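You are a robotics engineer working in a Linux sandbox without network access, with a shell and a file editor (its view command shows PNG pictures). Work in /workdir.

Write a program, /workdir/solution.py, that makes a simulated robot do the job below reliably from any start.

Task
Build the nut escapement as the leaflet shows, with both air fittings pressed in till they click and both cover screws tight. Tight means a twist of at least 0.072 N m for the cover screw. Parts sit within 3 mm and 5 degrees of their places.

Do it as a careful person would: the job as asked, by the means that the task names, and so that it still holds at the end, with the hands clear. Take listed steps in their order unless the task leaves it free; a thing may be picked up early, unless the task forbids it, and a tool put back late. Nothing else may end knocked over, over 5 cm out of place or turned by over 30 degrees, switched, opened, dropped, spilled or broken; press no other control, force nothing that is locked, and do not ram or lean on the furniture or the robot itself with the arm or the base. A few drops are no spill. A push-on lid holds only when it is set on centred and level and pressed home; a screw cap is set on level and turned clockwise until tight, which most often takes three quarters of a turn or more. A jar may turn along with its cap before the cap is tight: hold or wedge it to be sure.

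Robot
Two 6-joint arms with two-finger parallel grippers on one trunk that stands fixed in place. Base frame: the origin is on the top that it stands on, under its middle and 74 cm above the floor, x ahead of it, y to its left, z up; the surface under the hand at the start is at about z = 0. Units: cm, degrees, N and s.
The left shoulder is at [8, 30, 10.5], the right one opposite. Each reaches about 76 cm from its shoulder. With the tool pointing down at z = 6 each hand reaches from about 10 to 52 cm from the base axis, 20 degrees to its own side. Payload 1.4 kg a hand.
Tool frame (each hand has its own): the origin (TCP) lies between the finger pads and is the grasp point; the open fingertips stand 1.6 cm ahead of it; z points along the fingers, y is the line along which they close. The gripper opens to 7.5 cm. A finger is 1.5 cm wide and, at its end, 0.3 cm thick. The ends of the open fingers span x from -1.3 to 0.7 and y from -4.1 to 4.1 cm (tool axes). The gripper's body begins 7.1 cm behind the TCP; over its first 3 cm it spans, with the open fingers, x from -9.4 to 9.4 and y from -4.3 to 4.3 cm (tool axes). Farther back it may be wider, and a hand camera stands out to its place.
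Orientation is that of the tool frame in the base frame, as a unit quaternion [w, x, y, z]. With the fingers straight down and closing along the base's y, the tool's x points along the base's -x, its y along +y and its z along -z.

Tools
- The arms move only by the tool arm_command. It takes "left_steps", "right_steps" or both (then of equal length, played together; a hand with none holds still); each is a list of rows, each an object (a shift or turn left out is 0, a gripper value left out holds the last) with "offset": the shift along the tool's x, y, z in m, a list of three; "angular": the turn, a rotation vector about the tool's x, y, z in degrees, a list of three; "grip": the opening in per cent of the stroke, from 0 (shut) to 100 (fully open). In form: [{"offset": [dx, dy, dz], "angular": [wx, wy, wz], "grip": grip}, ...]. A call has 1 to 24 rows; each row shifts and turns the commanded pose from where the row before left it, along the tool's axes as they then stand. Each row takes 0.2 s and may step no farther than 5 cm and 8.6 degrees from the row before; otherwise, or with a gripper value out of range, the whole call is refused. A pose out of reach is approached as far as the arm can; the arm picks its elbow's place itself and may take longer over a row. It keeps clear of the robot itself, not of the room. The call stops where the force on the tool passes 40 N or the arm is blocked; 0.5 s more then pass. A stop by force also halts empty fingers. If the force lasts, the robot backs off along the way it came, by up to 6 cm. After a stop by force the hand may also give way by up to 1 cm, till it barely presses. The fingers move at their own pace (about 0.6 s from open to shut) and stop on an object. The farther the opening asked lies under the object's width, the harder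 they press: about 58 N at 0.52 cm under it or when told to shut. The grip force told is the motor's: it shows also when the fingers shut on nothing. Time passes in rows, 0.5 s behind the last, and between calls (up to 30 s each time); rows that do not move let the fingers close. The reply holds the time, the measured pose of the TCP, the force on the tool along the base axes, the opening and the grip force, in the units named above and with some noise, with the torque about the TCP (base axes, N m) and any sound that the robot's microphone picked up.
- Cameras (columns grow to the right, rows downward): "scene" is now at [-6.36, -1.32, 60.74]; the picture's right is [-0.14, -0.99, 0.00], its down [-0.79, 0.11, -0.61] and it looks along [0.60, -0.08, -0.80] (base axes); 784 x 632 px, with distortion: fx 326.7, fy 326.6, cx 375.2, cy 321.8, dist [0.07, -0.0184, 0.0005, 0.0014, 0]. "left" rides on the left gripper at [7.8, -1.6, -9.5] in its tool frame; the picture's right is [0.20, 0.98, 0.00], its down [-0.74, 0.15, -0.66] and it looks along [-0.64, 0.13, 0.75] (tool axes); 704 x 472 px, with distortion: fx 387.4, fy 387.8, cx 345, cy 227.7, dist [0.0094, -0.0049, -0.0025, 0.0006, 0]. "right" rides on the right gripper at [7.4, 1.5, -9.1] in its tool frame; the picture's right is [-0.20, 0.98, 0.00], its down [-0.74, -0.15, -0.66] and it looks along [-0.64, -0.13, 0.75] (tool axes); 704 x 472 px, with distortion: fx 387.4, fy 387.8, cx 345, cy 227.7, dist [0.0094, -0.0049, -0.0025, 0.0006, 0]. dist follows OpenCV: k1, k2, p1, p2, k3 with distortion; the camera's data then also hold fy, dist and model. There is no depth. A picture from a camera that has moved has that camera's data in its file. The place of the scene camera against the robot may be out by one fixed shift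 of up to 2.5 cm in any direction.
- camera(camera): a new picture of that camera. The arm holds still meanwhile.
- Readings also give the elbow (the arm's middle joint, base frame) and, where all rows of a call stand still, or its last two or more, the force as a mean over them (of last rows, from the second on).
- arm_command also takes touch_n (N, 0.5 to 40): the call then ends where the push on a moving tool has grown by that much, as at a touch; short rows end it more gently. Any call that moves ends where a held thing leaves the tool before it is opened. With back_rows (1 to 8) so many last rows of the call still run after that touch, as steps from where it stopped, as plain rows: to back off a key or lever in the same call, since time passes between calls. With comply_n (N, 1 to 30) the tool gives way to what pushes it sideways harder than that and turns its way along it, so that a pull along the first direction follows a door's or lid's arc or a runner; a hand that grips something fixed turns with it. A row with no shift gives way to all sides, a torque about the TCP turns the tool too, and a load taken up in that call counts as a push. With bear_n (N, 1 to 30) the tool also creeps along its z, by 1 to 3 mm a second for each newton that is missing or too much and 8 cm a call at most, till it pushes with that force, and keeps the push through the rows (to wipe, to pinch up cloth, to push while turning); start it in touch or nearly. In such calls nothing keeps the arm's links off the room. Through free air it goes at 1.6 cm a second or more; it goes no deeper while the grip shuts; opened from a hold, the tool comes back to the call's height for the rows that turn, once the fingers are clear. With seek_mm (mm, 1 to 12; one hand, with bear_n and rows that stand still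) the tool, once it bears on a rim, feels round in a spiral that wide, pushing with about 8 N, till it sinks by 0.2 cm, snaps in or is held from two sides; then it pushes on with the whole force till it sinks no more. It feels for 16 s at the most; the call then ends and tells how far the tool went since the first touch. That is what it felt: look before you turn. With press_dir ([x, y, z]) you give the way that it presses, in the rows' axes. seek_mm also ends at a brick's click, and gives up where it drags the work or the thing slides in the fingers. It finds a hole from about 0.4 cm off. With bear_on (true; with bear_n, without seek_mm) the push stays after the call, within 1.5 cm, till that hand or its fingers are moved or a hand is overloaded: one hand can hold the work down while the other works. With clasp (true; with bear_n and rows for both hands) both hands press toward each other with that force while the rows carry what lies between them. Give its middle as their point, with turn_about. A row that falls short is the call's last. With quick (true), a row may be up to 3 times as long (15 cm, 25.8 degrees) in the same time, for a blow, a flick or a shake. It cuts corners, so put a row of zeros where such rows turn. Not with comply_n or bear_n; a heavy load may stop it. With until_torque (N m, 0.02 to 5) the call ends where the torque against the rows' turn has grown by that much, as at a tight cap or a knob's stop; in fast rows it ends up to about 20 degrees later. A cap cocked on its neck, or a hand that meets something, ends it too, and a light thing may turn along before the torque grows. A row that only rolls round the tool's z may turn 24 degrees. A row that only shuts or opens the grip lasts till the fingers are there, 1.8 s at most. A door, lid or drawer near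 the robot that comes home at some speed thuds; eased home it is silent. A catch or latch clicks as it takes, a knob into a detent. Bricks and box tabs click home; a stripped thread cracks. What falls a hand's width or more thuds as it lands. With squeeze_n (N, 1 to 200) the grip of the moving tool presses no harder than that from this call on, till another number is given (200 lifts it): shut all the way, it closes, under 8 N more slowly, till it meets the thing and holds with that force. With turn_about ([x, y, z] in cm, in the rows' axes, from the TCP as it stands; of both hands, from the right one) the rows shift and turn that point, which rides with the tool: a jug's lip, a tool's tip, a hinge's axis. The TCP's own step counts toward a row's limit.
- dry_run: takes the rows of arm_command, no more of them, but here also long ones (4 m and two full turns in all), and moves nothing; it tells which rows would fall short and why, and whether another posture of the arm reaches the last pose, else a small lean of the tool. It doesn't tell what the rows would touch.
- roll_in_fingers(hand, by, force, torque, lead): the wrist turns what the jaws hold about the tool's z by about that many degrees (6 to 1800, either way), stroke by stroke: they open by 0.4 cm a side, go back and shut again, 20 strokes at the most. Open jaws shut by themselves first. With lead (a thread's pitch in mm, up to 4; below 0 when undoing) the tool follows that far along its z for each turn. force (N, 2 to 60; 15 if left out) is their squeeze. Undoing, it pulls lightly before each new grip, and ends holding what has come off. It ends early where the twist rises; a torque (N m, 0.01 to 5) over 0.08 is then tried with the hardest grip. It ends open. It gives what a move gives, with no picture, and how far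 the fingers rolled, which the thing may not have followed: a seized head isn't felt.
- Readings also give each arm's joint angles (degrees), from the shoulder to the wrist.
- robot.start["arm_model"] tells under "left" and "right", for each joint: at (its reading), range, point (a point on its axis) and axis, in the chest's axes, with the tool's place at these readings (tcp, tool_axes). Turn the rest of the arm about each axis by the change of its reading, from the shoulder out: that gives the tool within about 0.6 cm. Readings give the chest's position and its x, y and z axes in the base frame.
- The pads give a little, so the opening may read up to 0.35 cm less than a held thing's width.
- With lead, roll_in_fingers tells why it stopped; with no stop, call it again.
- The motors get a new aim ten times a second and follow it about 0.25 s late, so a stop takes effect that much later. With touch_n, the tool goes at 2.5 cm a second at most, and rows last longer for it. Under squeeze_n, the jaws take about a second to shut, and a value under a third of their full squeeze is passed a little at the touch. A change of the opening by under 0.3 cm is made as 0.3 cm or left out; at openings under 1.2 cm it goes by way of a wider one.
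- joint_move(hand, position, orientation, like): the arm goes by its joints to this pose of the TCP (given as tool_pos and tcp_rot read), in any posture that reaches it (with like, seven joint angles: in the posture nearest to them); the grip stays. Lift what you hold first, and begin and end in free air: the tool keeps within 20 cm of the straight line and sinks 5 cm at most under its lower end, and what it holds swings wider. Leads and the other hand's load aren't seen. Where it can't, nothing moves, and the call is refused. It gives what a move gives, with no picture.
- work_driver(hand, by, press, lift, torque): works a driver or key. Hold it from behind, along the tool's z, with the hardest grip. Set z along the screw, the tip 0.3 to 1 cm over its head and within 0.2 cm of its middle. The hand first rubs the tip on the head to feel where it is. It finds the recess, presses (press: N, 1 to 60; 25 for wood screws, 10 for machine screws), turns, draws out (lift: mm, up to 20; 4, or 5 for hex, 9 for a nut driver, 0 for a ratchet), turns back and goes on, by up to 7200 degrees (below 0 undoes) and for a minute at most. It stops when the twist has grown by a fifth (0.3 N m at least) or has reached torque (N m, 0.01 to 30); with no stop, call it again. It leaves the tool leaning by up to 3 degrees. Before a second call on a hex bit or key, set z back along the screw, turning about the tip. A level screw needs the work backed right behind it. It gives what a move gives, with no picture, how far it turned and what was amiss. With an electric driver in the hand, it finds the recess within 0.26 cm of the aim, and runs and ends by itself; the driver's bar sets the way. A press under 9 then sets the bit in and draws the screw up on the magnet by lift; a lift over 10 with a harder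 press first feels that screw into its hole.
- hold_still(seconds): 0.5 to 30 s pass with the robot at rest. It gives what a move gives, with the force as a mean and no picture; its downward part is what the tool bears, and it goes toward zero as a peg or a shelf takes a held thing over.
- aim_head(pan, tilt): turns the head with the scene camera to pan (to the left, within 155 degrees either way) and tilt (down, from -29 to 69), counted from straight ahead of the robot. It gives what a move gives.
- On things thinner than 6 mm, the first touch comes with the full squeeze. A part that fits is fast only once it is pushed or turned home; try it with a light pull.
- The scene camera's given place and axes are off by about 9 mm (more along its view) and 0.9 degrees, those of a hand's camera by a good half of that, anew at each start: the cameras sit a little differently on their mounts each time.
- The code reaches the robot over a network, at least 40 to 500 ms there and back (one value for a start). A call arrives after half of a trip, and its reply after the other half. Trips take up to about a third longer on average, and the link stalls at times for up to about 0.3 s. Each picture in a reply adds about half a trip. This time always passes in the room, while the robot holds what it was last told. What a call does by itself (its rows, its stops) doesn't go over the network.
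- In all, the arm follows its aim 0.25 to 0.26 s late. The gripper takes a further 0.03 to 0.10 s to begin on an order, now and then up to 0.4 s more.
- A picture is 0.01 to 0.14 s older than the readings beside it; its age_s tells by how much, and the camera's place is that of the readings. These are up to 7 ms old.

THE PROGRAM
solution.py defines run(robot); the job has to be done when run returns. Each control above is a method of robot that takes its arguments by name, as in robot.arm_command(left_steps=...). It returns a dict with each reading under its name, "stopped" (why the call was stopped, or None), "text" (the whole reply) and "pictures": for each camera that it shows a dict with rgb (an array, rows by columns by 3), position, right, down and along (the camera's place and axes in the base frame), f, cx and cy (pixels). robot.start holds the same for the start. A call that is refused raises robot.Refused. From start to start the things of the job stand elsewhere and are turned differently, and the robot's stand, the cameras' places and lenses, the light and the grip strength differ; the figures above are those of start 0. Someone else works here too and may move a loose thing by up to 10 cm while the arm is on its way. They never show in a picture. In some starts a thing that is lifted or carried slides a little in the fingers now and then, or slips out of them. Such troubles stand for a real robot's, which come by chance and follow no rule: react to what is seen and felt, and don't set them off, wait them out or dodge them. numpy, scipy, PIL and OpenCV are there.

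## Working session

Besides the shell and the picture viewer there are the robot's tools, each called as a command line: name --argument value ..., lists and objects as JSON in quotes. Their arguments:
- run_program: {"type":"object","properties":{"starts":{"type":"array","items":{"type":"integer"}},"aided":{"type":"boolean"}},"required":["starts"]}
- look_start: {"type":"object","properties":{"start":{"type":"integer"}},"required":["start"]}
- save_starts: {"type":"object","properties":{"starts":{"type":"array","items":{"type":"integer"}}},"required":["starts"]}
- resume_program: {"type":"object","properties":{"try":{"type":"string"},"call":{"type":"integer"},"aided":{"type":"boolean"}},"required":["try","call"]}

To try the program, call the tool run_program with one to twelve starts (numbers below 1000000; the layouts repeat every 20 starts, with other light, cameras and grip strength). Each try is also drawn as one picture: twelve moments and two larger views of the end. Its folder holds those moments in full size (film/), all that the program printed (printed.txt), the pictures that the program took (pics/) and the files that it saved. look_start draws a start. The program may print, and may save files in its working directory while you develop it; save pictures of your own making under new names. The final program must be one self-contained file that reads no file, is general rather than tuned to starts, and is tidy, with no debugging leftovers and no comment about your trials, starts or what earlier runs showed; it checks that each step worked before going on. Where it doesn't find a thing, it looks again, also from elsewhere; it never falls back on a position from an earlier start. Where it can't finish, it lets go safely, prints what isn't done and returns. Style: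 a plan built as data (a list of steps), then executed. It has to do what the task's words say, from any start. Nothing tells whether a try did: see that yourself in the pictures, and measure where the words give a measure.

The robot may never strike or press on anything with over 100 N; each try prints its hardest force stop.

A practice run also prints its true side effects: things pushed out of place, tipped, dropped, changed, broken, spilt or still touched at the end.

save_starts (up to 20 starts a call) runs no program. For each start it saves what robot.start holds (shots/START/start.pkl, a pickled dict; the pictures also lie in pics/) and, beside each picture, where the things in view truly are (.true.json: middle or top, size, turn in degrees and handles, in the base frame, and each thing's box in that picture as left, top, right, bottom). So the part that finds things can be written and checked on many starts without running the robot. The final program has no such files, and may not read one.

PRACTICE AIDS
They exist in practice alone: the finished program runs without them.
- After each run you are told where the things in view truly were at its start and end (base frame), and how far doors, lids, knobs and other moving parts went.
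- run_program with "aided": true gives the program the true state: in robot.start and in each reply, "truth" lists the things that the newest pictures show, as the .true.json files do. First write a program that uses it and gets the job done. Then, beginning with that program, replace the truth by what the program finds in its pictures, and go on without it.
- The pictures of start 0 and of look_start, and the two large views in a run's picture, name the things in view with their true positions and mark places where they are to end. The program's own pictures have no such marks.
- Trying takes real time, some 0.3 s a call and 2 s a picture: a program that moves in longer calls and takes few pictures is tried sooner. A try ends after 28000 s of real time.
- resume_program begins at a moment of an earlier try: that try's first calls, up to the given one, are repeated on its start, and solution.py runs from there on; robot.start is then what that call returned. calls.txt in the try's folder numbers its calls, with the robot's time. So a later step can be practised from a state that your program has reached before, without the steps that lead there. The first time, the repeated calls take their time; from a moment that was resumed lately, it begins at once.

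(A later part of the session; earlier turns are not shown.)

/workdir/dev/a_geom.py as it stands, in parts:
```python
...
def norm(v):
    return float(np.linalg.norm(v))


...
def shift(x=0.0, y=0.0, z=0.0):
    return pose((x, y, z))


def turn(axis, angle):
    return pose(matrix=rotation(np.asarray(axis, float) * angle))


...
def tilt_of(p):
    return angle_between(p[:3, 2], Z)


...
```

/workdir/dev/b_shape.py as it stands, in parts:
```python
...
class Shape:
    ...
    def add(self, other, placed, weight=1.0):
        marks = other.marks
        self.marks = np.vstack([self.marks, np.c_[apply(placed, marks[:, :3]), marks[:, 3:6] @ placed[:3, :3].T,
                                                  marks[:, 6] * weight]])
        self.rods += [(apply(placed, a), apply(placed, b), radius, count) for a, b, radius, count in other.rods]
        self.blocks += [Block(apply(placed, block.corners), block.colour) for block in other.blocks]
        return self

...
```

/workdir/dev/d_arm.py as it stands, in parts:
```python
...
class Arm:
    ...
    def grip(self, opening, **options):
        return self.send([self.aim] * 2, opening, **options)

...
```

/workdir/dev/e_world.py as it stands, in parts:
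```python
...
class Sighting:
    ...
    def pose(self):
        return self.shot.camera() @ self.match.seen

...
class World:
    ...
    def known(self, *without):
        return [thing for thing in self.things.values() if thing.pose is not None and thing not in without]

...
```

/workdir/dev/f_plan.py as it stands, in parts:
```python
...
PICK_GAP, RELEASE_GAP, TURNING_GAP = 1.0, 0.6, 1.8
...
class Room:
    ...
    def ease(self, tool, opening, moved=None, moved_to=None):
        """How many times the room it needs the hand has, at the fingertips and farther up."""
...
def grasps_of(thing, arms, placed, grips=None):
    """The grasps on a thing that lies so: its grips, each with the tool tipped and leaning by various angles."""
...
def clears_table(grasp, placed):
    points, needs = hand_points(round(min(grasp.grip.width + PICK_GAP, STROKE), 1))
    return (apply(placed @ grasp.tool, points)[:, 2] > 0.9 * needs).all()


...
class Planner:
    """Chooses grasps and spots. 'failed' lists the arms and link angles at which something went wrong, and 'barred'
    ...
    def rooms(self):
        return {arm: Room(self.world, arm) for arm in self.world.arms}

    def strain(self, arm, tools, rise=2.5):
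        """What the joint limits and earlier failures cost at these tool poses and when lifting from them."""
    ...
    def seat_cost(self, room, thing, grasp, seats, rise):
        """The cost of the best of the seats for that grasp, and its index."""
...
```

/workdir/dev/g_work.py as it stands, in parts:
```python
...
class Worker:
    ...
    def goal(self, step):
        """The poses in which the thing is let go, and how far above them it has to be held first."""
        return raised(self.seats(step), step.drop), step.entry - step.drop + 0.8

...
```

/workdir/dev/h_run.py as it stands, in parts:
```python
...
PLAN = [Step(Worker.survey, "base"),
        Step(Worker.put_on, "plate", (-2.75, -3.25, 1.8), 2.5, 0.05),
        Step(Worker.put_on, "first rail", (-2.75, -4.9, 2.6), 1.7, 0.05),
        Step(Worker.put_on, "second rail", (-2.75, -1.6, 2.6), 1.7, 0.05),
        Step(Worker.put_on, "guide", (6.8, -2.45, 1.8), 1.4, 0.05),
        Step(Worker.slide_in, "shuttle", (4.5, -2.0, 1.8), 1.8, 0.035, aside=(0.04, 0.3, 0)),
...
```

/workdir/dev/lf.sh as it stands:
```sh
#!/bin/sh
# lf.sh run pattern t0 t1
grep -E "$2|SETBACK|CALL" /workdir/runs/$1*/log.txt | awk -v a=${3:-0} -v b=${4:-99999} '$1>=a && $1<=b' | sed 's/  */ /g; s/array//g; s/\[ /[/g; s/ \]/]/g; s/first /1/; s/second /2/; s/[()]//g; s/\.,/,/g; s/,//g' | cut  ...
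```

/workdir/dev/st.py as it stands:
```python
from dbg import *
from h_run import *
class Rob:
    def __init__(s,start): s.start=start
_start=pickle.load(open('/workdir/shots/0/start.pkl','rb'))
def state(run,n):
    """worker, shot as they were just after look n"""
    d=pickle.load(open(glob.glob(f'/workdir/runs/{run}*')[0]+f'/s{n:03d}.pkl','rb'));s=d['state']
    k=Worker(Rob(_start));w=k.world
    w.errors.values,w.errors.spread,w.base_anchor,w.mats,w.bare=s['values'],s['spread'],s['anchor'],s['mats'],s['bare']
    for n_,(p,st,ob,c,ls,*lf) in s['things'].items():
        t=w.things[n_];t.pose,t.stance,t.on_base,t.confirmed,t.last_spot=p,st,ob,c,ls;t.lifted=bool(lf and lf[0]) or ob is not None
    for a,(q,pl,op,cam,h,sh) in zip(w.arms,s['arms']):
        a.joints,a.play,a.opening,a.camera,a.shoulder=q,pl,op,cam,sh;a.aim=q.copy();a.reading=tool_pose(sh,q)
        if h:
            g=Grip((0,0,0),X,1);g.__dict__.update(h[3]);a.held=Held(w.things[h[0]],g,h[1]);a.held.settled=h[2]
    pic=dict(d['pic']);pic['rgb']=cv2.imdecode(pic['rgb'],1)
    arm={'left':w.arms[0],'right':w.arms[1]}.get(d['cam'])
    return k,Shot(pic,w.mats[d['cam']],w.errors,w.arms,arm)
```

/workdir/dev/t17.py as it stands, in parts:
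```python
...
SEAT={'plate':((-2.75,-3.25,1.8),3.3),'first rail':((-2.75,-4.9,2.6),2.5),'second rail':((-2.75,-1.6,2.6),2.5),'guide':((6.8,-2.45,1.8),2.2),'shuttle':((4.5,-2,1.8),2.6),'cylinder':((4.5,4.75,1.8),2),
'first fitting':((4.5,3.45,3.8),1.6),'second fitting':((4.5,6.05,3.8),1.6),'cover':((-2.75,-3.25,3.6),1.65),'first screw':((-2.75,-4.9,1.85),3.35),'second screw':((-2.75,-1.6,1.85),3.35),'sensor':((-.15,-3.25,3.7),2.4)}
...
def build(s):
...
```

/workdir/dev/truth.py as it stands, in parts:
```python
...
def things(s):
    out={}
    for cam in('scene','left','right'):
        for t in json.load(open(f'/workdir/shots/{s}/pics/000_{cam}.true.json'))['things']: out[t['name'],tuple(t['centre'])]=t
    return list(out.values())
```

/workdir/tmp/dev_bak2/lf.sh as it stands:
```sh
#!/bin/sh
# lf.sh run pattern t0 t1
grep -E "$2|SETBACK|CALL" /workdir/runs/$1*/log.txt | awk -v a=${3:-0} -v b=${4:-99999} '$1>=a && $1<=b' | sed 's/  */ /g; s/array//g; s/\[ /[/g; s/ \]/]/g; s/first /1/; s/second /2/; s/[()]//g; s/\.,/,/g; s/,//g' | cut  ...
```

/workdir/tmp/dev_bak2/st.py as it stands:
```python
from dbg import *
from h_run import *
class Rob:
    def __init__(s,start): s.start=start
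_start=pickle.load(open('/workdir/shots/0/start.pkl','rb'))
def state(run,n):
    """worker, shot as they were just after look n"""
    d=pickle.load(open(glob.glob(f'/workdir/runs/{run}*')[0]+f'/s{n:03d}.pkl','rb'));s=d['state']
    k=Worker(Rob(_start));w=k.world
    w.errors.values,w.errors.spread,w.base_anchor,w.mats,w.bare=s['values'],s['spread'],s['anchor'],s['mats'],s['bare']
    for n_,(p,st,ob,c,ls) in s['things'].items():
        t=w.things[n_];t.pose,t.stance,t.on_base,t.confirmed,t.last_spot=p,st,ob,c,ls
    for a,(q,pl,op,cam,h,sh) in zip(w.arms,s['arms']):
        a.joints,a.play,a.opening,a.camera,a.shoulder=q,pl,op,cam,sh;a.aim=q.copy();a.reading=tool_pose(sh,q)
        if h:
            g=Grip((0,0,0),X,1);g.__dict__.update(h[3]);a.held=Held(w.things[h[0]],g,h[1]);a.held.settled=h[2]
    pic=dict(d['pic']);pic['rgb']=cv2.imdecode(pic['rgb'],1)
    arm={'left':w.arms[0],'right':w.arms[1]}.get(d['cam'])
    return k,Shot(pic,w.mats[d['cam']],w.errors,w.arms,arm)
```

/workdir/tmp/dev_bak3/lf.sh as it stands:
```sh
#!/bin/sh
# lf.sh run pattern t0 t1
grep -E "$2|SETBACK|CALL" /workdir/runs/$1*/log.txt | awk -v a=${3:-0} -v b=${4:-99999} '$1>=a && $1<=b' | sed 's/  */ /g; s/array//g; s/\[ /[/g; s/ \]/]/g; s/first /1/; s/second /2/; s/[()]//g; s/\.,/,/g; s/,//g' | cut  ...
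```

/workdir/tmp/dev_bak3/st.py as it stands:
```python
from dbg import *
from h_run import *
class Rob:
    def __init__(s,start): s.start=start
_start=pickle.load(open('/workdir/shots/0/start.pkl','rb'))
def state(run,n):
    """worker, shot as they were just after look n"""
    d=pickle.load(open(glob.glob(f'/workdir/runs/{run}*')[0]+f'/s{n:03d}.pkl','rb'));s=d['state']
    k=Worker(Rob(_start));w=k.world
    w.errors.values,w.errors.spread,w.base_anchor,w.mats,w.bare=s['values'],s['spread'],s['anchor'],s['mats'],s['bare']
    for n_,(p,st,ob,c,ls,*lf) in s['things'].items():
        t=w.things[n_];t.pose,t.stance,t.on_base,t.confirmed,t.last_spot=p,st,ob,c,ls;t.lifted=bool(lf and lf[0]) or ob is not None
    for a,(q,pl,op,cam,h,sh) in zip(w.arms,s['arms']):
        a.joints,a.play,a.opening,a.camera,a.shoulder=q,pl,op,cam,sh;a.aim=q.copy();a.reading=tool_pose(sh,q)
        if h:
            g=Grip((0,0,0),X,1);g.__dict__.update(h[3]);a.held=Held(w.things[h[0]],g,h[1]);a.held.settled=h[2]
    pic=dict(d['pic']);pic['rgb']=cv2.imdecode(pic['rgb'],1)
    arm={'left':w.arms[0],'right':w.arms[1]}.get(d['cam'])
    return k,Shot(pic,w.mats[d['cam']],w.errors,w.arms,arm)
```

```bash
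cd /workdir/dev; for r in 52 51 57; do echo == $r; t=$(grep -m1 "can't be seated" ../runs/027_start$r/log.txt | awk '{print int($1)}'); sh lf.sh 027_start$r "plan|closed|better|held|SET_DOWN|SITS|ENTER|trim False" $((t-35)) $((t+150)) 130 | head -32; done
```

```text
== 52
 296.4 #29 trim False 6 [0.08 0.02 0.04 0.44 -0.45 -0.07] bias [0.28 -0.21 0.46 -0.74 -0.06 0.21] fr [0.39 0.91 0.97 0.82 0.48 0.5
 296.4 #30 held guide [0.07 -0.02 0.01 -0.57 0.16 -0.04] sup 0.92 n 114 open 1.88 true err [0.19 0.02 0.03] tilt 0.2/0
 307.4 #31 SITS guide True [0.02 -0.02 0.01 0.1 0.06 0.12] sup 0.95
 311.1 #32 plan shuttle 'right' [0.  0.36 2.5] 'tilt 10' [-39 9 114 51 8 53.] True None
 324.9 #33 trim False 4 [0.02 0.01 0.1 0.21 -0.04 -0.04] bias [0.21 -0.62 0.59 -0.74 -0.06 0.27] fr [0.39 0.93 0.97 0.71 0.5 0.51]
 327.4 #33 closed True 2.3 2.4
 327.4 #33 ENTER
 327.4 #33 SETBACK the shuttle can't be seated as it is held
 330.7 #33 better_hold [44. -49. 0.]
 330.7 #33 SET_DOWN
 335.5 #34 held shuttle [0.06 -0.02 -0.04 -0.27 -0.02 0.04] sup 0.93 n 193 open 2.3 true err [0.2 0.24 -0.01] tilt 0.8/1
 345.1 #35 plan shuttle 'right' [0.  0.36 2.5] 'tilt 10' [-28 38 74 58 -0 1.] True None
 355.4 #36 closed True 2.3 2.4
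 355.4 #36 ENTER
 362.7 #37 held shuttle [0.07 0. -0.01 -0.71 -3.21 0.16] sup 0.92 n 196 open 2.28 true err [0.15 -0.01 0.08] tilt 3.2/4
 371.0 #37 trim False 6 [0.07 -0.03 -0.05 -0.24 -0.54 -0.08] bias [0.21 -0.27 0.29 -0.54 0.27 0.44] fr [0.36 1.05 0.91 0.74 0.53 0
 371.0 #38 held shuttle [0.07 0. -0.01 -0.71 -3.25 0.15] sup 0.92 n 196 open 2.28 true err [-0.03 0.01 0.22] tilt 0.7/1
 384.6 #39 SITS shuttle False [0.03 0.26 0.04 0.14 0.19 0.5] sup 0.94
 384.6 #39 SETBACK the shuttle doesn't sit in its place
 389.0 #40 SITS shuttle False [0.06 0.24 0.05 0.09 0.05 0.49] sup 0.93
 390.5 #41 plan shuttle 'right' [0.  -1.1 1.9] 'tilt 10' [38 8 113 53 -9 -54.] True None
 403.8 #42 closed True 4.31 4.4
 403.8 #42 ENTER
 407.5 #43 held shuttle [0.1 -0.01 0.06 -0.15 -0.49 -0.2] sup 0.93 n 181 open 4.29 true err [0.09 0.08 -0.09] tilt 0.7/1
 415.9 #43 trim False 6 [0.05 0.01 0.07 -0.31 -0.68 -0.22] bias [0.31 -0.29 -0.22 -0.47 0.16 0.26] fr [0.39 0.97 0.8 0.66 0.54 0.3
 415.9 #44 held shuttle [0.1 -0.01 0.06 -0.18 -0.54 -0.2] sup 0.94 n 181 open 4.29 true err [0.1 0.1 0.09] tilt 0.9/0
 423.1 #44 trim False 6 [0.07 0.03 -0.03 -0.56 -0.68 0.11] bias [0.31 -0.14 -0.22 -0.56 0.24 0.32] fr [0.39 0.95 0.8 0.71 0.45 0.4
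 437.5 #45 SITS shuttle True [-0.03 0.02 0.01 0.13 0.15 0.32] sup 0.94
 441.4 #46 plan cylinder 'right' [0.  -0.2 1.7] 'tilt 0' [-7 -1 129 52 -1 14.] True None
 452.6 #47 closed True 2.94 3.0
 452.6 #47 ENTER
 459.2 #48 held cylinder [0. -0.02 0.01 0.19 0.09 0.06] sup 0.91 n 192 open 2.94 true err [0.07 0.01 -0.06] tilt 0.2/0
== 51
 386.8 #36 plan shuttle 'right' [0.  0.36 2.5] 'tilt 10' [83 37 73 60 -6 -30.] True None
 413.1 #37 trim False 4 [0.02 0. 0.07 0.11 -0.07 -0.] bias [-0.21 -0.44 -0.16 -0.27 0.21 -0.26] fr [0.34 1.28 0.73 0.86 0.73 0.58]
 415.3 #37 closed True 2.3 2.4
 415.3 #37 ENTER
 415.3 #37 SETBACK the shuttle can't be seated as it is held
 419.1 #37 better_hold [22. -5. 0.]
 419.1 #37 SET_DOWN
 425.6 #38 held shuttle [-0.08 -0.01 0.07 -0.58 -0.18 -0.46] sup 0.90 n 188 open 2.28 true err [0.1 0.02 0.03] tilt 0.2/0
 436.6 #39 plan shuttle 'left' [0.  0.36 2.5] 'tilt 0' [-59 31 85 62 2 -70.] True None
 459.4 #40 trim False 4 [0.11 -0.22 0.17 -0.1 -0.56 -0.09] bias [0.02 -0.02 -0.69 0.16 -0.1 -0.27] fr [0.39 1.11 1. 0.69 0.58 0.64
 461.7 #40 closed True 2.3 2.4
 461.7 #40 ENTER
 461.7 #40 SETBACK the shuttle can't be seated as it is held
 465.4 #40 better_hold [22. -5. 0.]
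 465.4 #40 SET_DOWN
 472.8 #41 held shuttle [0.06 0.02 -0.07 -0.16 0.25 -0.3] sup 0.90 n 171 open 2.3 true err [0.24 0.17 0.05] tilt 0.3/0
 492.9 #42 plan shuttle 'left' [0.  0.36 2.5] 'tilt 0' [-73 29 87 61 2 76.] True None
 516.6 #43 trim False 4 [0.05 0. 0.15 0.01 -0.26 -0.09] bias [-0.06 0.29 -0.14 -0.15 -0.21 -0.21] fr [0.29 1.16 0.59 0.44 0.55 0.6
 518.9 #43 closed True 2.3 2.4
 518.9 #43 ENTER
 518.9 #43 SETBACK the shuttle can't be seated as it is held
 522.7 #43 better_hold [22. -5. 0.]
 522.7 #43 SET_DOWN
 531.5 #44 held shuttle [-0.04 0.01 -0.04 -0.22 -0.2 -0.26] sup 0.93 n 171 open 2.3 true err [0.22 0.09 -0.04] tilt 0.2/1
 550.6 #45 plan shuttle 'left' [0.  0.36 2.5] 'tilt 0' [-59 27 90 60 2 -90.] True None
== 57
 426.5 #43 plan shuttle 'right' [0.  0.36 2.5] 'tilt 10' [67 7 116 50 -3 -1.] True None
 442.5 #44 trim False 4 [0.05 -0.05 0.07 0.01 -0.03 -0.14] bias [0.04 -0.28 -0.17 0.04 0.1 0.08] fr [0.41 0.94 0.83 0.71 0.38 0.62
 445.0 #44 closed True 2.31 2.4
 445.0 #44 ENTER
 445.0 #44 SETBACK the shuttle can't be seated as it is held
 449.0 #44 better_hold [16. -3. 0.]
 449.0 #44 SET_DOWN
 453.4 #45 held shuttle [-0.1 -0.02 -0.05 -0.01 -0.16 -0.04] sup 0.93 n 188 open 2.31 true err [-0.02 0.14 -0.07] tilt 0.5/1
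 464.3 #46 plan shuttle 'right' [0.  0.36 2.5] 'tilt 10' [65 7 117 51 3 35.] True None
 479.5 #47 closed True 2.31 2.4
 479.5 #47 ENTER
 485.6 #48 held shuttle [0. -0.02 -0.08 -1.69 0.1 0.18] sup 0.93 n 192 open 2.31 true err [0.08 0.14 -0.07] tilt 1.4/2
 492.6 #49 held shuttle [0. -0.02 -0.09 -1.69 0.11 0.17] sup 0.93 n 193 open 2.31 true err [-0.06 0.04 0.07] tilt 0.2/0
 501.2 #49 trim False 6 [-0.04 -0.05 0.03 -0.14 -0.52 0.18] bias [0.04 0.02 -0.02 0.04 -0.07 -0.2] fr [0.29 0.99 0.88 0.68 0.54 0.
 512.6 #49 trim False 6 [0.05 0.02 0.26 -0.05 -0.87 0.13] bias [0.04 -0.28 -0.02 -0.08 -0.05 -0.19] fr [0.29 1.29 0.88 0.68 0.53 0
 523.7 #50 SITS shuttle True [0.02 0.03 0. 0.12 0.1 0.06] sup 0.92
 527.4 #51 plan cylinder 'right' [0.  -0.2 1.7] 'tilt 10' [-3 2 125 50 5 43.] True None
 540.9 #52 closed True 2.94 3.0
 540.9 #52 ENTER
 548.2 #53 held cylinder [-0.06 -0.04 0. 0.3 -0.08 0.15] sup 0.92 n 201 open 2.94 true err [0.11 0.16 -0.04] tilt 0.7/1
 557.9 #53 trim False 6 [-0.1 -0.12 -0.06 -0.31 0.46 0.11] bias [0.15 -0.59 -0.28 -0.02 -0.12 -0.17] fr [0.31 1.3 1.04 0.67 0.57 0
 557.9 #54 held cylinder [-0.05 -0.03 -0.01 0.24 -0.16 0.06] sup 0.91 n 201 open 2.94 true err [0.08 0.13 -0.02] tilt 1.1/1
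 566.3 #54 trim False 6 [-0.09 -0.05 -0.12 0.23 0.42 -0.26] bias [0.15 -0.53 -0.07 0.13 0.02 -0.13] fr [0.31 1.38 0.99 0.57 0.56 0
 574.0 #55 SITS cylinder True [0.05 -0. -0. 0.05 -0. 0.22] sup 0.93
 579.3 #56 plan 1fitting 'left' [0.  0.  1.6] 'tilt 10' [-77 48 59 63 8 28.] False [21.18 -7.68 0.52]
```

```bash
cd /workdir/dev; t=$(grep -m1 "can't be grasped" ../runs/027_start48/log.txt | awk '{print int($1)}'); sh lf.sh 027_start48 "plan|closed|better|held|SET_DOWN|SITS|ENTER|BARRED|fitting" $((t-60)) $((t+10)) 130 | head -32; echo; sh lf.sh 027_start58 "plan|closed|better|SET_DOWN|SITS|ENTER|BARRED|height" 0 2000 120 | awk '$1>90 && $1<330' | grep -v height | head -50
```

```text
 524.5 #55 SITS 1fitting True [0.02 -0.03 0. 0.02 0.04 -2.1] sup 0.91
 530.9 #56 host 1fitting [4.5 3.39 3.81 0.05 0.08 -47.52]
 540.4 #56 closed True 1.11 1.15
 546.6 #56 CALL arm_command None | ['heard: snap']
 552.3 #57 SITS 1fitting True [-0.04 -0.05 0. 0.07 -0.06 -5.64] sup 0.81
 554.8 #58 seen 2fitting [18.94 -6.7 0.5] yaw -44 tilt 88 sup 0.81 in 0.91 out 0.99 vis 1.00 
 554.8 #58 plan 2fitting None True None
 559.2 #59 seen 2fitting [19.02 -6.69 0.51] yaw -45 tilt 88 sup 0.86 in 0.91 out 0.99 vis 0.87 
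 559.2 #59 plan 2fitting None True None
 565.4 #60 seen 2fitting [19.01 -6.65 0.53] yaw -47 tilt 88 sup 0.84 in 0.84 out 0.99 vis 0.83 
 565.4 #60 plan 2fitting None True None
 569.9 #61 seen 2fitting [19.02 -6.67 0.54] yaw -43 tilt 88 sup 0.80 in 0.87 out 0.99 vis 1.00 
 569.9 #61 plan 2fitting None True None
 574.0 #62 seen 2fitting [19.02 -6.67 0.51] yaw -44 tilt 88 sup 0.89 in 0.90 out 0.99 vis 0.86 
 574.0 #62 plan 2fitting None True None
 580.1 #63 seen 2fitting [19.02 -6.65 0.55] yaw -47 tilt 88 sup 0.84 in 0.85 out 0.99 vis 0.83 
 580.1 #63 plan 2fitting None True None
 580.1 #63 SETBACK the 2fitting can't be grasped where it lies
 586.7 #64 seen 2fitting [18.99 -6.73 0.54] yaw -44 tilt 88 sup 0.78 in 0.86 out 0.99 vis 1.00 
 586.7 #64 plan 2fitting None True None

 98.9 #14 plan plate 'left' [0.  0.  0.4] 'tilt 10' [74 0 129 57 6 -23.] True None
 113.1 #15 closed True 4.79 4.8
 113.1 #15 ENTER
 152.8 #19 SITS plate True [0.01 0.01 0.01 0.02 -0.05 -0.28] sup 0.96
 159.0 #20 plan 1rail 'left' [0.  0.  0.5] 'tilt 0' [50 6 121 51 2 -47.] True None
 172.4 #21 closed True 1.48 1.5
 172.4 #21 ENTER
 212.3 #24 SITS 1rail True [-0.04 -0.05 0.01 0.15 -0.02 -0.07] sup 0.94
 247.4 #29 plan 2rail 'left' [0.  0.  0.5] 'tilt 0' [91 28 90 59 2 24.] True None
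 263.1 #30 closed False 4.0 1.5
 320.7 #39 plan 2rail 'left' [0.  0.  0.5] 'tilt 0' [91 28 90 59 2 24.] True None
```

```bash
cd /workdir/dev; python3 t58.py 027_start48 58 "second fitting" 2>&1 | cut -c1-400; sh lf.sh 027_start58 "." 212 345 120 | head -70
```

```text
pose [19.86 -5.56  0.46] base [31.85  2.62  0.01] bare 5974
next None True None 1.2s
starts 526 120 [np.float64(0.8), np.float64(0.6), np.float64(0.8), np.float64(0.7), np.float64(1.7), np.float64(0.9), np.float64(1.7), np.float64(1.7)]
staged inf False
[(inf, 'left', (np.float64(-0.35), np.float64(0.0), np.float64(1.35)), 1.4), (inf, 'left', (np.float64(-0.35), np.float64(0.0), np.float64(1.35)), 1.4), (inf, 'left', (np.float64(-0.35), np.float64(0.0), np.float64(1.35)), 1.5), (inf, 'left', (np.float64(-0.35), np.float64(0.0), np.float64(1.35)), 1.5), (inf, 'left', (np.float64(-0.35), np.float64(0.0), np.float64(1.35)), 1.5), (inf, 'left', (np.f
 212.3 #24 base [-0.01 0.07 0.05 0.14 0. -0.03] sup 0.91 in 0.88 out 0.97 vis 0.55 n 345 sd [0.01 0.007 0.012]
 212.3 #24 SITS 1rail True [-0.04 -0.05 0.01 0.15 -0.02 -0.07] sup 0.94
 212.3 #24 SWEEP
 215.8 #25 seen guide [47.18 -11.5 0.89] yaw 94 tilt 0 sup 0.95 in 0.97 out 0.90 vis 0.56 
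 215.8 #25 seen stand [37.64 -1.45 1.2] yaw -90 tilt 0 sup 0.95 in 0.95 out 0.99 vis 0.87 
 215.8 #25 forget 2rail
 215.8 #25 seen holder [45.09 0.93 1.3] yaw 109 tilt 0 sup 0.90 in 0.95 out 0.95 vis 1.00 
 215.8 #25 seen 2fitting [39.03 -14.21 0.53] yaw 74 tilt 88 sup 0.83 in 0.88 out 0.99 vis 1.00 
 215.8 #25 forget 2rail
 215.8 #26 seen guide [47.06 -11.37 0.89] yaw 94 tilt 0 sup 0.95 in 0.95 out 0.90 vis 0.56 
 215.8 #26 seen stand [37.64 -1.43 1.19] yaw -90 tilt 0 sup 0.95 in 0.96 out 0.99 vis 0.87 
 215.8 #26 seen holder [45.1 0.94 1.29] yaw 109 tilt 0 sup 0.89 in 0.96 out 0.95 vis 1.00 
 215.8 #26 seen 2fitting [39.01 -14.15 0.54] yaw 73 tilt 88 sup 0.85 in 0.87 out 0.99 vis 1.00 
 215.8 #26 forget 2rail
 230.1 #27 seen guide [47.06 -11.33 0.88] yaw 94 tilt 0 sup 0.95 in 0.95 out 0.75 vis 0.54 
 230.1 #27 seen stand [37.75 -1.36 1.18] yaw -90 tilt 0 sup 0.94 in 0.96 out 0.99 vis 0.85 
 230.1 #27 seen holder [45.19 0.95 1.28] yaw 108 tilt 0 sup 0.89 in 0.97 out 0.98 vis 0.99 
 230.1 #27 seen 2fitting [38.98 -14.07 0.55] yaw 73 tilt 88 sup 0.83 in 0.90 out 0.97 vis 1.00 
 230.1 #27 forget 2rail
 240.7 #28 seen guide [47.21 -11.15 0.89] yaw 95 tilt 0 sup 0.95 in 0.79 out 0.99 vis 0.97 
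 240.7 #28 seen stand [37.75 -1.31 1.18] yaw -89 tilt 0 sup 0.95 in 0.94 out 0.99 vis 0.76 
 240.7 #28 seen holder [45.22 1.09 1.27] yaw 109 tilt 0 sup 0.93 in 0.95 out 0.98 vis 1.00 
 240.7 #28 seen shuttle [30.13 1.4 1.4] yaw 140 tilt 0 sup 0.91 in 0.96 out 0.98 vis 0.52 
 240.7 #28 forget 2rail
 247.4 #29 seen leaflet [63.33 21.69 13.48] yaw -98 tilt 0 sup 0.94 in 0.93 out 0.72 vis 0.99 
 247.4 #29 seen driver [45.28 23.4 1.57] yaw -89 tilt 0 sup 0.85 in 0.81 out 0.99 vis 1.00 
 247.4 #29 seen 2rail [3.79 64.44 1.61] yaw 68 tilt 0 sup 0.56 in 0.97 out 0.96 vis 0.54 
 247.4 #29 seen cylinder [17.83 5.32 1.3] yaw 168 tilt 0 sup 0.90 in 0.86 out 0.99 vis 1.00 
 247.4 #29 seen sensor [20.91 18.15 2.55] yaw 50 tilt 0 sup 0.91 in 0.66 out 0.98 vis 1.00 
 247.4 #29 seen 1fitting [23.37 -10.74 0.53] yaw -156 tilt 88 sup 0.91 in 0.88 out 0.99 vis 1.00 
 247.4 #29 SWEEP
 247.4 #29 plan 2rail 'left' [0.  0.  0.5] 'tilt 0' [91 28 90 59 2 24.] True None
 261.0 #29 CLOSE_ON
 263.1 #30 forget 2rail
 263.1 #30 closed False 4.0 1.5
 267.4 #31 forget 2rail
 271.3 #32 seen plate rest [18.28 45.8 0.48] yaw 97 tilt 0 sup 0.81 in 0.77 out 0.94 vis 0.51 
 271.3 #32 forget 2rail
 279.7 #33 forget 2rail
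 284.7 #34 seen leaflet [63.33 21.69 13.48] yaw -98 tilt 0 sup 0.94 in 0.92 out 0.73 vis 0.99 
 284.7 #34 seen driver [45.3 23.5 1.56] yaw -89 tilt 0 sup 0.83 in 0.83 out 0.99 vis 1.00 
 284.7 #34 seen 2rail [4.81 67.11 1.62] yaw 68 tilt 0 sup 0.52 in 0.99 out 0.76 vis 0.66 
 284.7 #34 seen cylinder [17.81 5.32 1.33] yaw 168 tilt 0 sup 0.90 in 0.86 out 0.99 vis 1.00 
 284.7 #34 seen sensor [20.91 18.14 2.55] yaw 50 tilt 0 sup 0.92 in 0.66 out 0.98 vis 1.00 
 284.7 #34 seen 1fitting [23.36 -10.74 0.53] yaw -156 tilt 88 sup 0.91 in 0.87 out 0.99 vis 1.00 
 284.7 #34 SWEEP
 299.3 #35 forget 2rail
 299.3 #35 forget 2rail
 304.5 #36 forget 2rail
 308.4 #37 forget 2rail
 315.5 #38 forget 2rail
 320.7 #39 seen leaflet [63.33 21.69 13.48] yaw -98 tilt 0 sup 0.94 in 0.92 out 0.73 vis 0.99 
 320.7 #39 seen driver [45.3 23.49 1.56] yaw -89 tilt 0 sup 0.83 in 0.83 out 0.98 vis 1.00 
 320.7 #39 seen 2rail [3.83 64.5 1.69] yaw 68 tilt 0 sup 0.52 in 0.96 out 0.96 vis 0.54 
 320.7 #39 seen cylinder [17.82 5.32 1.31] yaw 168 tilt 0 sup 0.90 in 0.86 out 0.99 vis 1.00 
 320.7 #39 seen sensor [20.9 18.14 2.55] yaw -2 tilt 0 sup 0.92 in 0.70 out 0.99 vis 1.00 
 320.7 #39 seen 1fitting [23.37 -10.74 0.53] yaw -157 tilt 88 sup 0.91 in 0.88 out 0.99 vis 1.00 
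 320.7 #39 SWEEP
 320.7 #39 plan 2rail 'left' [0.  0.  0.5] 'tilt 0' [91 28 90 59 2 24.] True None
 336.1 #39 CLOSE_ON
 338.3 #40 forget 2rail
 338.3 #40 closed False 4.0 1.5
 342.8 #41 forget 2rail
```

```bash
cd /workdir/dev; cat > t59.py <<'E'
from st import *
import sys
run,n,name=sys.argv[1],int(sys.argv[2]),sys.argv[3]
k,sh=state(run,n);w=k.world;P=k.planner
step=next(s for s in PLAN if s.thing==name);th=w.things[name]
seats,rise=k.goal(step);rooms=P.rooms();rest=th.stable[0]
for t in w.known(): 
  if norm(t.middle-seats[0,:3,3])<t.shape.radius+9: print(t.name,t.middle,t.fitted,end='; ')
print()
out=[]
for gr in grasps_of(th,w.arms,rest):
  if gr.square and gr.cost<5 and clears_table(gr,rest):
    tools=seats@gr.holding;sight=(tools@gr.arm.camera)[:,2,2];c=P.strain(gr.arm,tools,rise)+6*np.maximum(sight+.6,0)
    for rank,i in enumerate(np.argsort(c)):
      if c[i]<math.inf:
        e=rooms[gr.arm].ease(tools[i],gr.grip.width+RELEASE_GAP,th,seats[i]);out.append((round(e[0],2),round(e[1],2),round(c[i],1),rank,gr.arm.side,gr.grip.point.tolist(),round(gr.cost,1),i))
print(len(out))
for o in sorted(out,key=lambda o:-o[0])[:10]: print(*o)
E
python3 t59.py 027_start48 58 "second fitting" 2>&1 | cut -c1-700;  sh lf.sh 027_start58 "seen" 0 100 120 | head -24
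```

```text
base [31.85  2.62  2.1 ] False; leaflet [63.02 -0.28 13.54] False; guide [29.43 -4.2   2.7 ] True; driver [43.89  4.26  1.54] False; plate [28.6   5.35  2.23] True; first rail [26.95  5.38  3.11] True; second rail [30.25  5.34  3.11] True; shuttle [29.9  -1.97  3.23] True; cylinder [35.18 -1.88  3.2 ] True; first fitting [35.28 -1.82  5.17] True; 
60
0.54 0.54 0.4 1 left [0.0, 0.0, 1.9] 2.9 6
0.54 0.54 0.9 3 left [0.0, 0.0, 1.9] 2.9 7
0.28 0.28 0.3 1 right [0.0, 0.0, 1.9] 2.9 21
0.27 0.36 0.3 1 right [0.0, 0.0, 1.6] 2.0 21
0.12 0.12 0.4 2 right [0.0, 0.0, 1.6] 2.0 22
0.12 0.12 0.4 2 right [0.0, 0.0, 1.9] 2.9 22
0.07 0.07 0.9 3 left [0.0, 0.0, 1.6] 2.0 7
0.06 0.06 0.4 1 left [0.0, 0.0, 1.6] 2.0 6
-0.07 -0.07 5.0 0 left [0.0, 0.0, 1.9] 2.0 8
-0.43 -0.43 5.0 0 left [0.0, 0.0, 1.6] 1.1 8
 12.9 #5 seen leaflet [62.86 17.79 13.47] yaw -99 tilt 0 sup 0.94 in 0.92 out 0.73 vis 0.99 
 59.5 #11 seen leaflet [63.32 21.55 13.48] yaw -98 tilt 0 sup 0.94 in 0.92 out 0.73 vis 0.99 
 59.5 #11 seen guide [46.97 -11.42 0.78] yaw 94 tilt 0 sup 0.87 in 0.83 out 0.99 vis 1.00 
 59.5 #11 seen driver [45.27 23.22 1.58] yaw -89 tilt 0 sup 0.84 in 0.80 out 0.99 vis 1.00 
 59.5 #11 seen stand [37.49 -1.47 1.25] yaw -90 tilt 0 sup 0.94 in 0.94 out 0.95 vis 1.00 
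 59.5 #11 seen 1rail [25.13 46.46 1.67] yaw 97 tilt 0 sup 0.91 in 0.84 out 0.98 vis 0.59 
 59.5 #11 seen 2rail [43.73 0.22 0.4] yaw 110 tilt 0 sup 0.70 in 0.61 out 0.84 vis 0.94 
 59.5 #11 seen cover [33.04 48.75 1.] yaw 69 tilt 0 sup 0.68 in 0.62 out 0.96 vis 1.00 
 59.5 #11 seen holder [45. 0.86 1.31] yaw 108 tilt 0 sup 0.93 in 0.96 out 0.97 vis 0.73 
 59.5 #11 seen shuttle [29.94 1.32 1.38] yaw 139 tilt 0 sup 0.91 in 0.84 out 0.98 vis 1.00 
 59.5 #11 seen cylinder [17.75 5.34 1.32] yaw 168 tilt 0 sup 0.91 in 0.86 out 0.99 vis 1.00 
 59.5 #11 seen sensor [20.88 18.15 2.56] yaw -2 tilt 0 sup 0.91 in 0.71 out 0.99 vis 1.00 
 59.5 #11 seen 1fitting [23.23 -10.74 0.52] yaw -157 tilt 88 sup 0.92 in 0.87 out 0.99 vis 1.00 
 59.5 #11 seen 2fitting [38.82 -14.01 0.55] yaw 77 tilt 88 sup 0.89 in 0.79 out 0.99 vis 1.00 
 88.0 #12 seen cover [32.48 48.97 2.15] yaw 73 tilt 12 sup 0.92 in 0.77 out 0.97 vis 0.56 loose
 88.0 #12 seen cover rest [33.96 52.53 0.6] yaw 72 tilt 0 sup 0.89 in 0.80 out 0.93 vis 0.39 
 93.5 #13 seen 1rail [24.92 46.6 1.71] yaw 97 tilt 0 sup 0.95 in 0.80 out 0.97 vis 0.78 
 93.5 #13 seen plate [13.86 45.22 1.6] yaw 97 tilt 0 sup 0.95 in 0.87 out 0.99 vis 0.77 
 93.5 #13 seen plate rest [18.31 45.81 0.42] yaw 97 tilt 1 sup 0.76 in 0.71 out 0.97 vis 0.55 
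 98.9 #14 seen plate [13.89 45.27 1.61] yaw 97 tilt 0 sup 0.95 in 0.87 out 0.99 vis 0.99 
 98.9 #14 seen 1rail [24.93 46.67 1.69] yaw 97 tilt 0 sup 0.94 in 0.80 out 0.94 vis 0.66 
 98.9 #14 seen plate rest [18.32 45.94 0.21] yaw 97 tilt 2 sup 0.81 in 0.69 out 0.97 vis 0.57 loose
```

```bash
cd /workdir/dev; cat t17.py; cat truth.py | head -60
```

```text
from mock import *
from f_plan import *
from truth import things
import sys
SEAT={'plate':((-2.75,-3.25,1.8),3.3),'first rail':((-2.75,-4.9,2.6),2.5),'second rail':((-2.75,-1.6,2.6),2.5),'guide':((6.8,-2.45,1.8),2.2),'shuttle':((4.5,-2,1.8),2.6),'cylinder':((4.5,4.75,1.8),2),
'first fitting':((4.5,3.45,3.8),1.6),'second fitting':((4.5,6.05,3.8),1.6),'cover':((-2.75,-3.25,3.6),1.65),'first screw':((-2.75,-4.9,1.85),3.35),'second screw':((-2.75,-1.6,1.85),3.35),'sensor':((-.15,-3.25,3.7),2.4)}
YB={}
def build(s):
    st=pickle.load(open(f'/workdir/shots/{s}/start.pkl','rb'));w=World(Rob(st));T=things(s);used=set()
    for th in w.things.values():
        for i,t in enumerate(T):
            if t['name']==tname(th.name) and i not in used:
                used.add(i)
                if 'fitting' in th.name:
                    th.stance=th.stances[0];P=turn(Z,t['yaw']+90)@th.stance;th.pose=shift(*(np.array(t['centre'])-apply(P,th.shape.middle))*[1,1,0])@P
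                else:
                    th.pose=truth_pose(t,th)
                    if t['tilt']>3: th.pose[2,3]=1.2
                    th.stance=shift(z=th.pose[2,3])
                break
    if w.base.pose is None:
        y=w.things['stand'].pose[1,3]+23.7 if w.things['stand'].pose is not None else 2.2
        w.base.pose=flat(w.things['stand'].pose[0,3]-5.2,y,yaw=-90)
    if w.things['leaflet'].pose is None: w.things['leaflet'].pose=flat(66.5,w.base.pose[1,3],yaw=-90)
    return w
def bare(w):
    P=TABLE.reshape(-1,3)+[0,0,.3];b=(abs(P[:,1]-w.base.pose[1,3])<60)&(P[:,0]>10)
    for t in w.known():
        c=apply(t.pose,t.shape.corners)[:,:2];h=ConvexHull(c).equations;b&=(P[:,:2]@h[:,:2].T+h[:,2]).max(1)>.5
    w.bare=b.reshape(w.bare.shape)
if __name__=='__main__':
  for s in range(int(sys.argv[1]),int(sys.argv[2])):
    w=build(s);pl=Planner(w);out=[];t0=time.time()
    for n,(p,rise) in SEAT.items():
        th=w.things[n];seats=np.array([w.base.pose@shift(*p)@turn(Z,a) for a in np.arange(0,360,th.period if th.period>60 else 15)])
        txt=n.split()[-1][:3]+':'
        if th.pose is None: th.pose=seats[0];continue
        for k in range(3):
            bare(w);g,dest,final=pl.next_move(th,seats,rise)
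            if g is None: txt+='FAIL%s'%th.middle.round();break
            txt+=g.arm.side[0].upper()+'%.0f'%tilt_of(th.pose@g.tool@turn(X,180))
            th.pose=dest
            if final: break
            th.stance=th.stance if 'fit' in n else UPRIGHT;txt+='>'
        th.pose=seats[0];out.append(txt)
    print(s,'%.0f'%w.base.pose[1,3],' '.join(out),'%.0fs'%(time.time()-t0),flush=True)
import json,glob,pickle,numpy as np
def things(s):
    out={}
    for cam in('scene','left','right'):
        for t in json.load(open(f'/workdir/shots/{s}/pics/000_{cam}.true.json'))['things']: out[t['name'],tuple(t['centre'])]=t
    return list(out.values())
```

```bash
cd /workdir/dev; sh lf.sh 027_start58 "plan|closed|better|SET_DOWN|SITS|ENTER|BARRED|height|held|feel" 1040 1440 135 | head -70
```

```text
1044.6 #116 height 0.03 off [0. -0.06 0.03 -0.15 -0.17 0.08] lag [0.66 0.76 -0.39 -0.45 -1.28 0.09] F [-1.1 4.6 0.1]
1051.8 #117 SITS 1fitting True [0.02 -0.04 0. 0.05 0.04 -3.73] sup 0.94
1069.7 #118 closed True 1.15 1.15
1079.1 #118 CALL arm_command None | ['heard: snap']
1086.0 #119 SITS 1fitting True [-0.01 0.02 -0. -0.04 -0. -2.15] sup 0.90
1095.6 #120 plan 2fitting 'right' [0.  0.  1.6] 'tilt 0' [20 33 87 61 -2 38.] False [34.46 -22.28 0.52]
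1114.7 #121 closed True 1.15 1.28
1114.7 #121 SET_DOWN
1124.9 #122 held 2fitting [-0.11 -0.08 -0.13 -2.71 1.05 -0.4] sup 0.81 n 69 open 1.12 true err [-0.01 0.06 -0.32] tilt 91.2/87
1129.6 #122 height -0.05 off [0.01 -0.06 0.06 0.07 0.02 -0.14] lag [-0.55 1.2 0.96 -0.9 -0.61 0.43] F [-0.2 1.4 6.1]
1139.7 #123 plan 2fitting 'left' [0.  0.  1.9] 'tilt 40' [-60 44 74 20 10 10.] True None
1165.8 #124 closed True 1.04 1.28
1165.8 #124 ENTER
1177.9 #125 held 2fitting [0. 0. -0. 0. 0. 0.] sup 0.85 n 54 open 1.04 true err [0.06 0.04 -0.21] tilt 17.9/18
1184.3 #126 held 2fitting [-0.01 0.05 -0.01 8.32 0.24 -5.42] sup 0.87 n 54 open 1.04 true err [0.08 -0.08 -0.11] tilt 10.6/11
1184.3 #127 held 2fitting [-0.01 0.05 -0.01 8.28 0.21 -5.4] sup 0.86 n 54 open 1.04 true err [0.09 0.05 -0.24] tilt 10.8/11
1200.6 #127 height 0.81 off [-0.08 -0.36 0.81 -0.94 1.06 0.74] lag [1.43 2.08 -1.2 -0.15 -0.14 1.78] F [-3.8 -3.7 3.5]
1216.9 #127 height 0.64 off [-0.01 -0.22 0.64 -0.12 0.55 0.72] lag [1.4 2.18 -1.28 0.13 0.4 2.08] F [-4.4 -2.1 2.1]
1216.9 #127 feel [0. 0. 0.]
1234.9 #127 height 0.50 off [-0.16 0.09 0.5 0.79 0.59 0.11] lag [1.13 1.98 -0.69 -0.99 1.81 1.66] F [-5.7 -1.7 4.4]
1251.6 #127 height 0.68 off [-0.06 0.08 0.68 -0.06 0.93 0.67] lag [1.43 1.93 -0.93 -0.59 0.78 1.82] F [-4.4 -2.1 3.]
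1253.5 #128 held 2fitting [-0. 0.06 -0.01 11.42 -0.01 -7.54] sup 0.85 n 57 open 1.04 true err [0.14 -0.04 -0.1] tilt 11.2/12
1257.9 #129 held 2fitting [-0. 0.06 -0.01 10.56 0.1 -6.95] sup 0.86 n 55 open 1.04 true err [0.08 -0.08 -0.22] tilt 10.9/11
1275.9 #129 height 0.70 off [-0.16 0. 0.7 0.19 1.18 0.64] lag [1.38 1.89 -0.91 -0.54 0.93 1.77] F [-5.6 -2.4 2.9]
1286.5 #129 height 0.58 off [-0.15 0.15 0.58 0.59 0.56 0.38] lag [1.35 1.96 -0.72 -0.33 1.48 1.87] F [-4.8 -2.2 1.9]
1286.5 #129 feel [0. 0. 0.]
1298.7 #129 height 0.88 off [-0.18 -0.04 0.88 -0.15 1.38 0.7] lag [1.33 2.28 -1.35 -0.81 0.44 1.6] F [-6.4 -2.3 3.7]
1309.3 #129 height 0.71 off [-0.3 -0.15 0.71 0.25 1.32 0.77] lag [1.23 2.09 -1.15 -0.69 0.74 1.85] F [-4.8 -1.1 3.]
1311.2 #130 held 2fitting [-0.01 0.05 -0.01 9.36 -0.3 -6.16] sup 0.84 n 54 open 1.04 true err [0.1 -0.05 -0.05] tilt 11.6/12
1317.0 #131 held 2fitting [-0. 0.05 -0.01 9.9 -0.2 -6.52] sup 0.87 n 55 open 1.04 true err [0.08 0.02 -0.08] tilt 10.7/11
1331.6 #131 height 0.81 off [-0.02 0.01 0.81 -0.31 1.35 0.96] lag [1.41 1.85 -0.97 -0.38 0.31 1.74] F [-5.3 -2.9 3.8]
1345.3 #131 height 0.50 off [-0.18 0.16 0.5 0.92 0.22 0.49] lag [1.12 2.46 -1.02 0.18 1.83 2.05] F [-4.2 -1.3 3.7]
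1345.3 #131 feel [0. 0. 0.]
1358.9 #131 height 0.70 off [-0.02 0.18 0.7 0.57 1.4 0.63] lag [1.13 2.1 -0.98 -0.76 1.16 1.78] F [-5.3 -0.8 4.6]
1369.2 #131 height 0.79 off [-0.25 -0.25 0.79 0.22 1.69 0.52] lag [1.44 1.95 -0.84 -0.86 0.66 1.73] F [-5.1 -2.9 2.4]
1371.1 #132 held 2fitting [-0.01 0.06 -0.01 9.35 -0.51 -6.14] sup 0.86 n 56 open 1.04 true err [0.07 -0.09 -0.11] tilt 11.3/11
1375.5 #133 held 2fitting [0. 0.05 -0. 10.52 -0.24 -6.88] sup 0.87 n 56 open 1.04 true err [0.12 -0.01 -0.19] tilt 10.5/11
1391.6 #133 height 0.71 off [-0.04 0.17 0.71 0.01 0.81 0.75] lag [1.03 2.07 -0.93 -0.12 0.86 1.61] F [-3.8 -0.2 3.8]
1393.5 #133 SETBACK the 2fitting doesn't go in
1396.5 #133 better_hold False
1396.5 #133 ENTER
1396.5 #133 SETBACK the 2fitting can't be seated as it is held
1398.0 #133 better_hold False
1398.0 #133 ENTER
1398.0 #133 SETBACK the 2fitting can't be seated as it is held
1399.7 #133 better_hold False
1399.7 #133 ENTER
1399.7 #133 SETBACK the 2fitting can't be seated as it is held
1401.4 #133 better_hold False
1401.4 #133 ENTER
1401.4 #133 SETBACK the 2fitting can't be seated as it is held
1403.0 #133 better_hold False
1403.0 #133 ENTER
1403.0 #133 SETBACK the 2fitting can't be seated as it is held
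1404.6 #133 SET_DOWN
1413.8 #134 held 2fitting [-0.01 0.04 -0.02 11.47 0.1 -7.72] sup 0.93 n 54 open 1.04 true err [0.58 0.21 0.26] tilt 90.0/89
1417.7 #134 height 0.41 off [0.02 0.46 -0.58 1.18 -0.84 -0.69] lag [0.55 -0.07 2.45 -1.11 0.93 0.62] F [1.8 -3.5 5.]
1419.6 #134 height 0.38 off [0.03 0.42 -0.56 1.32 -0.88 -0.6] lag [0.55 0.24 2.49 -0.02 0.87 -0.56] F [2. -3.9 5.2]
```

```bash
cd /workdir/dev; cat > t60.py <<'E'
from t17 import *
seen=set()
for s in range(20):
    w=build(s);key=tuple(w.base.pose[:2,3].round())
    if key in seen: continue
    seen.add(key);pl=Planner(w);txt=''
    for n in list(SEAT)[:6]: w.things[n].pose=w.base.pose@shift(*SEAT[n][0])
    for n in ('first fitting','second fitting'): w.things[n].pose=None
    for order in ((3.45,6.05),(6.05,3.45)):
        w.things['first fitting'].pose=None;txt+=' | '
        for y,n in zip(order,('first fitting','second fitting')):
            th=w.things[n];seats=np.array([w.base.pose@shift(4.5,y,3.8)@turn(Z,a) for a in range(0,360,15)]);rooms=pl.rooms();rest=th.stable[0]
            ends=sorted([(gr.cost+pl.seat_cost(rooms[gr.arm],th,gr,seats,1.6)[0],gr.arm.side[0],gr.grip.point[2],tilt_of(rest@gr.tool@turn(X,180))) for gr in grasps_of(th,w.arms,rest) if gr.square and gr.cost<5 and clears_table(gr,rest)])
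            txt+=' %.1f %s %.1f %.0f (%d);'%(*ends[0],sum(e[0]<10 for e in ends))
            if n[0]=='f': th.pose=seats[0]
    print(s,key[0],key[1],txt)
E
python3 t60.py
```

```text
0 33.0 -8.0  |  4.3 l 1.9 40 (3); 4.2 l 1.9 40 (3); |  4.2 l 1.9 40 (3); 4.9 r 1.9 40 (2);
2 33.0 -3.0  |  4.2 l 1.9 40 (4); 4.1 l 1.9 40 (3); |  4.1 l 1.9 40 (3); 4.8 r 1.9 40 (3);
3 33.0 2.0  |  4.2 l 1.9 40 (4); 4.2 l 1.9 40 (5); |  4.2 l 1.9 40 (5); 4.6 l 1.9 40 (4);
4 33.0 12.0  |  4.1 l 1.9 40 (4); 3.5 r 1.9 30 (3); |  3.5 r 1.9 30 (3); 4.1 l 1.9 40 (3);
9 33.0 7.0  |  4.2 l 1.9 40 (4); 4.2 l 1.9 40 (3); |  4.2 l 1.9 40 (3); 4.2 l 1.9 40 (4);
11 28.0 12.0  |  4.1 l 1.9 40 (4); 4.1 l 1.9 40 (3); |  4.1 l 1.9 40 (4); 4.1 l 1.9 40 (3);
13 33.0 22.0  |  3.9 l 1.9 40 (4); 4.5 l 1.9 40 (2); |  3.9 l 1.9 40 (3); 3.9 l 1.9 40 (3);
16 28.0 -3.0  |  4.3 l 1.9 40 (3); 4.1 l 1.9 40 (3); |  4.1 l 1.9 40 (3); 4.8 r 1.9 40 (2);
```

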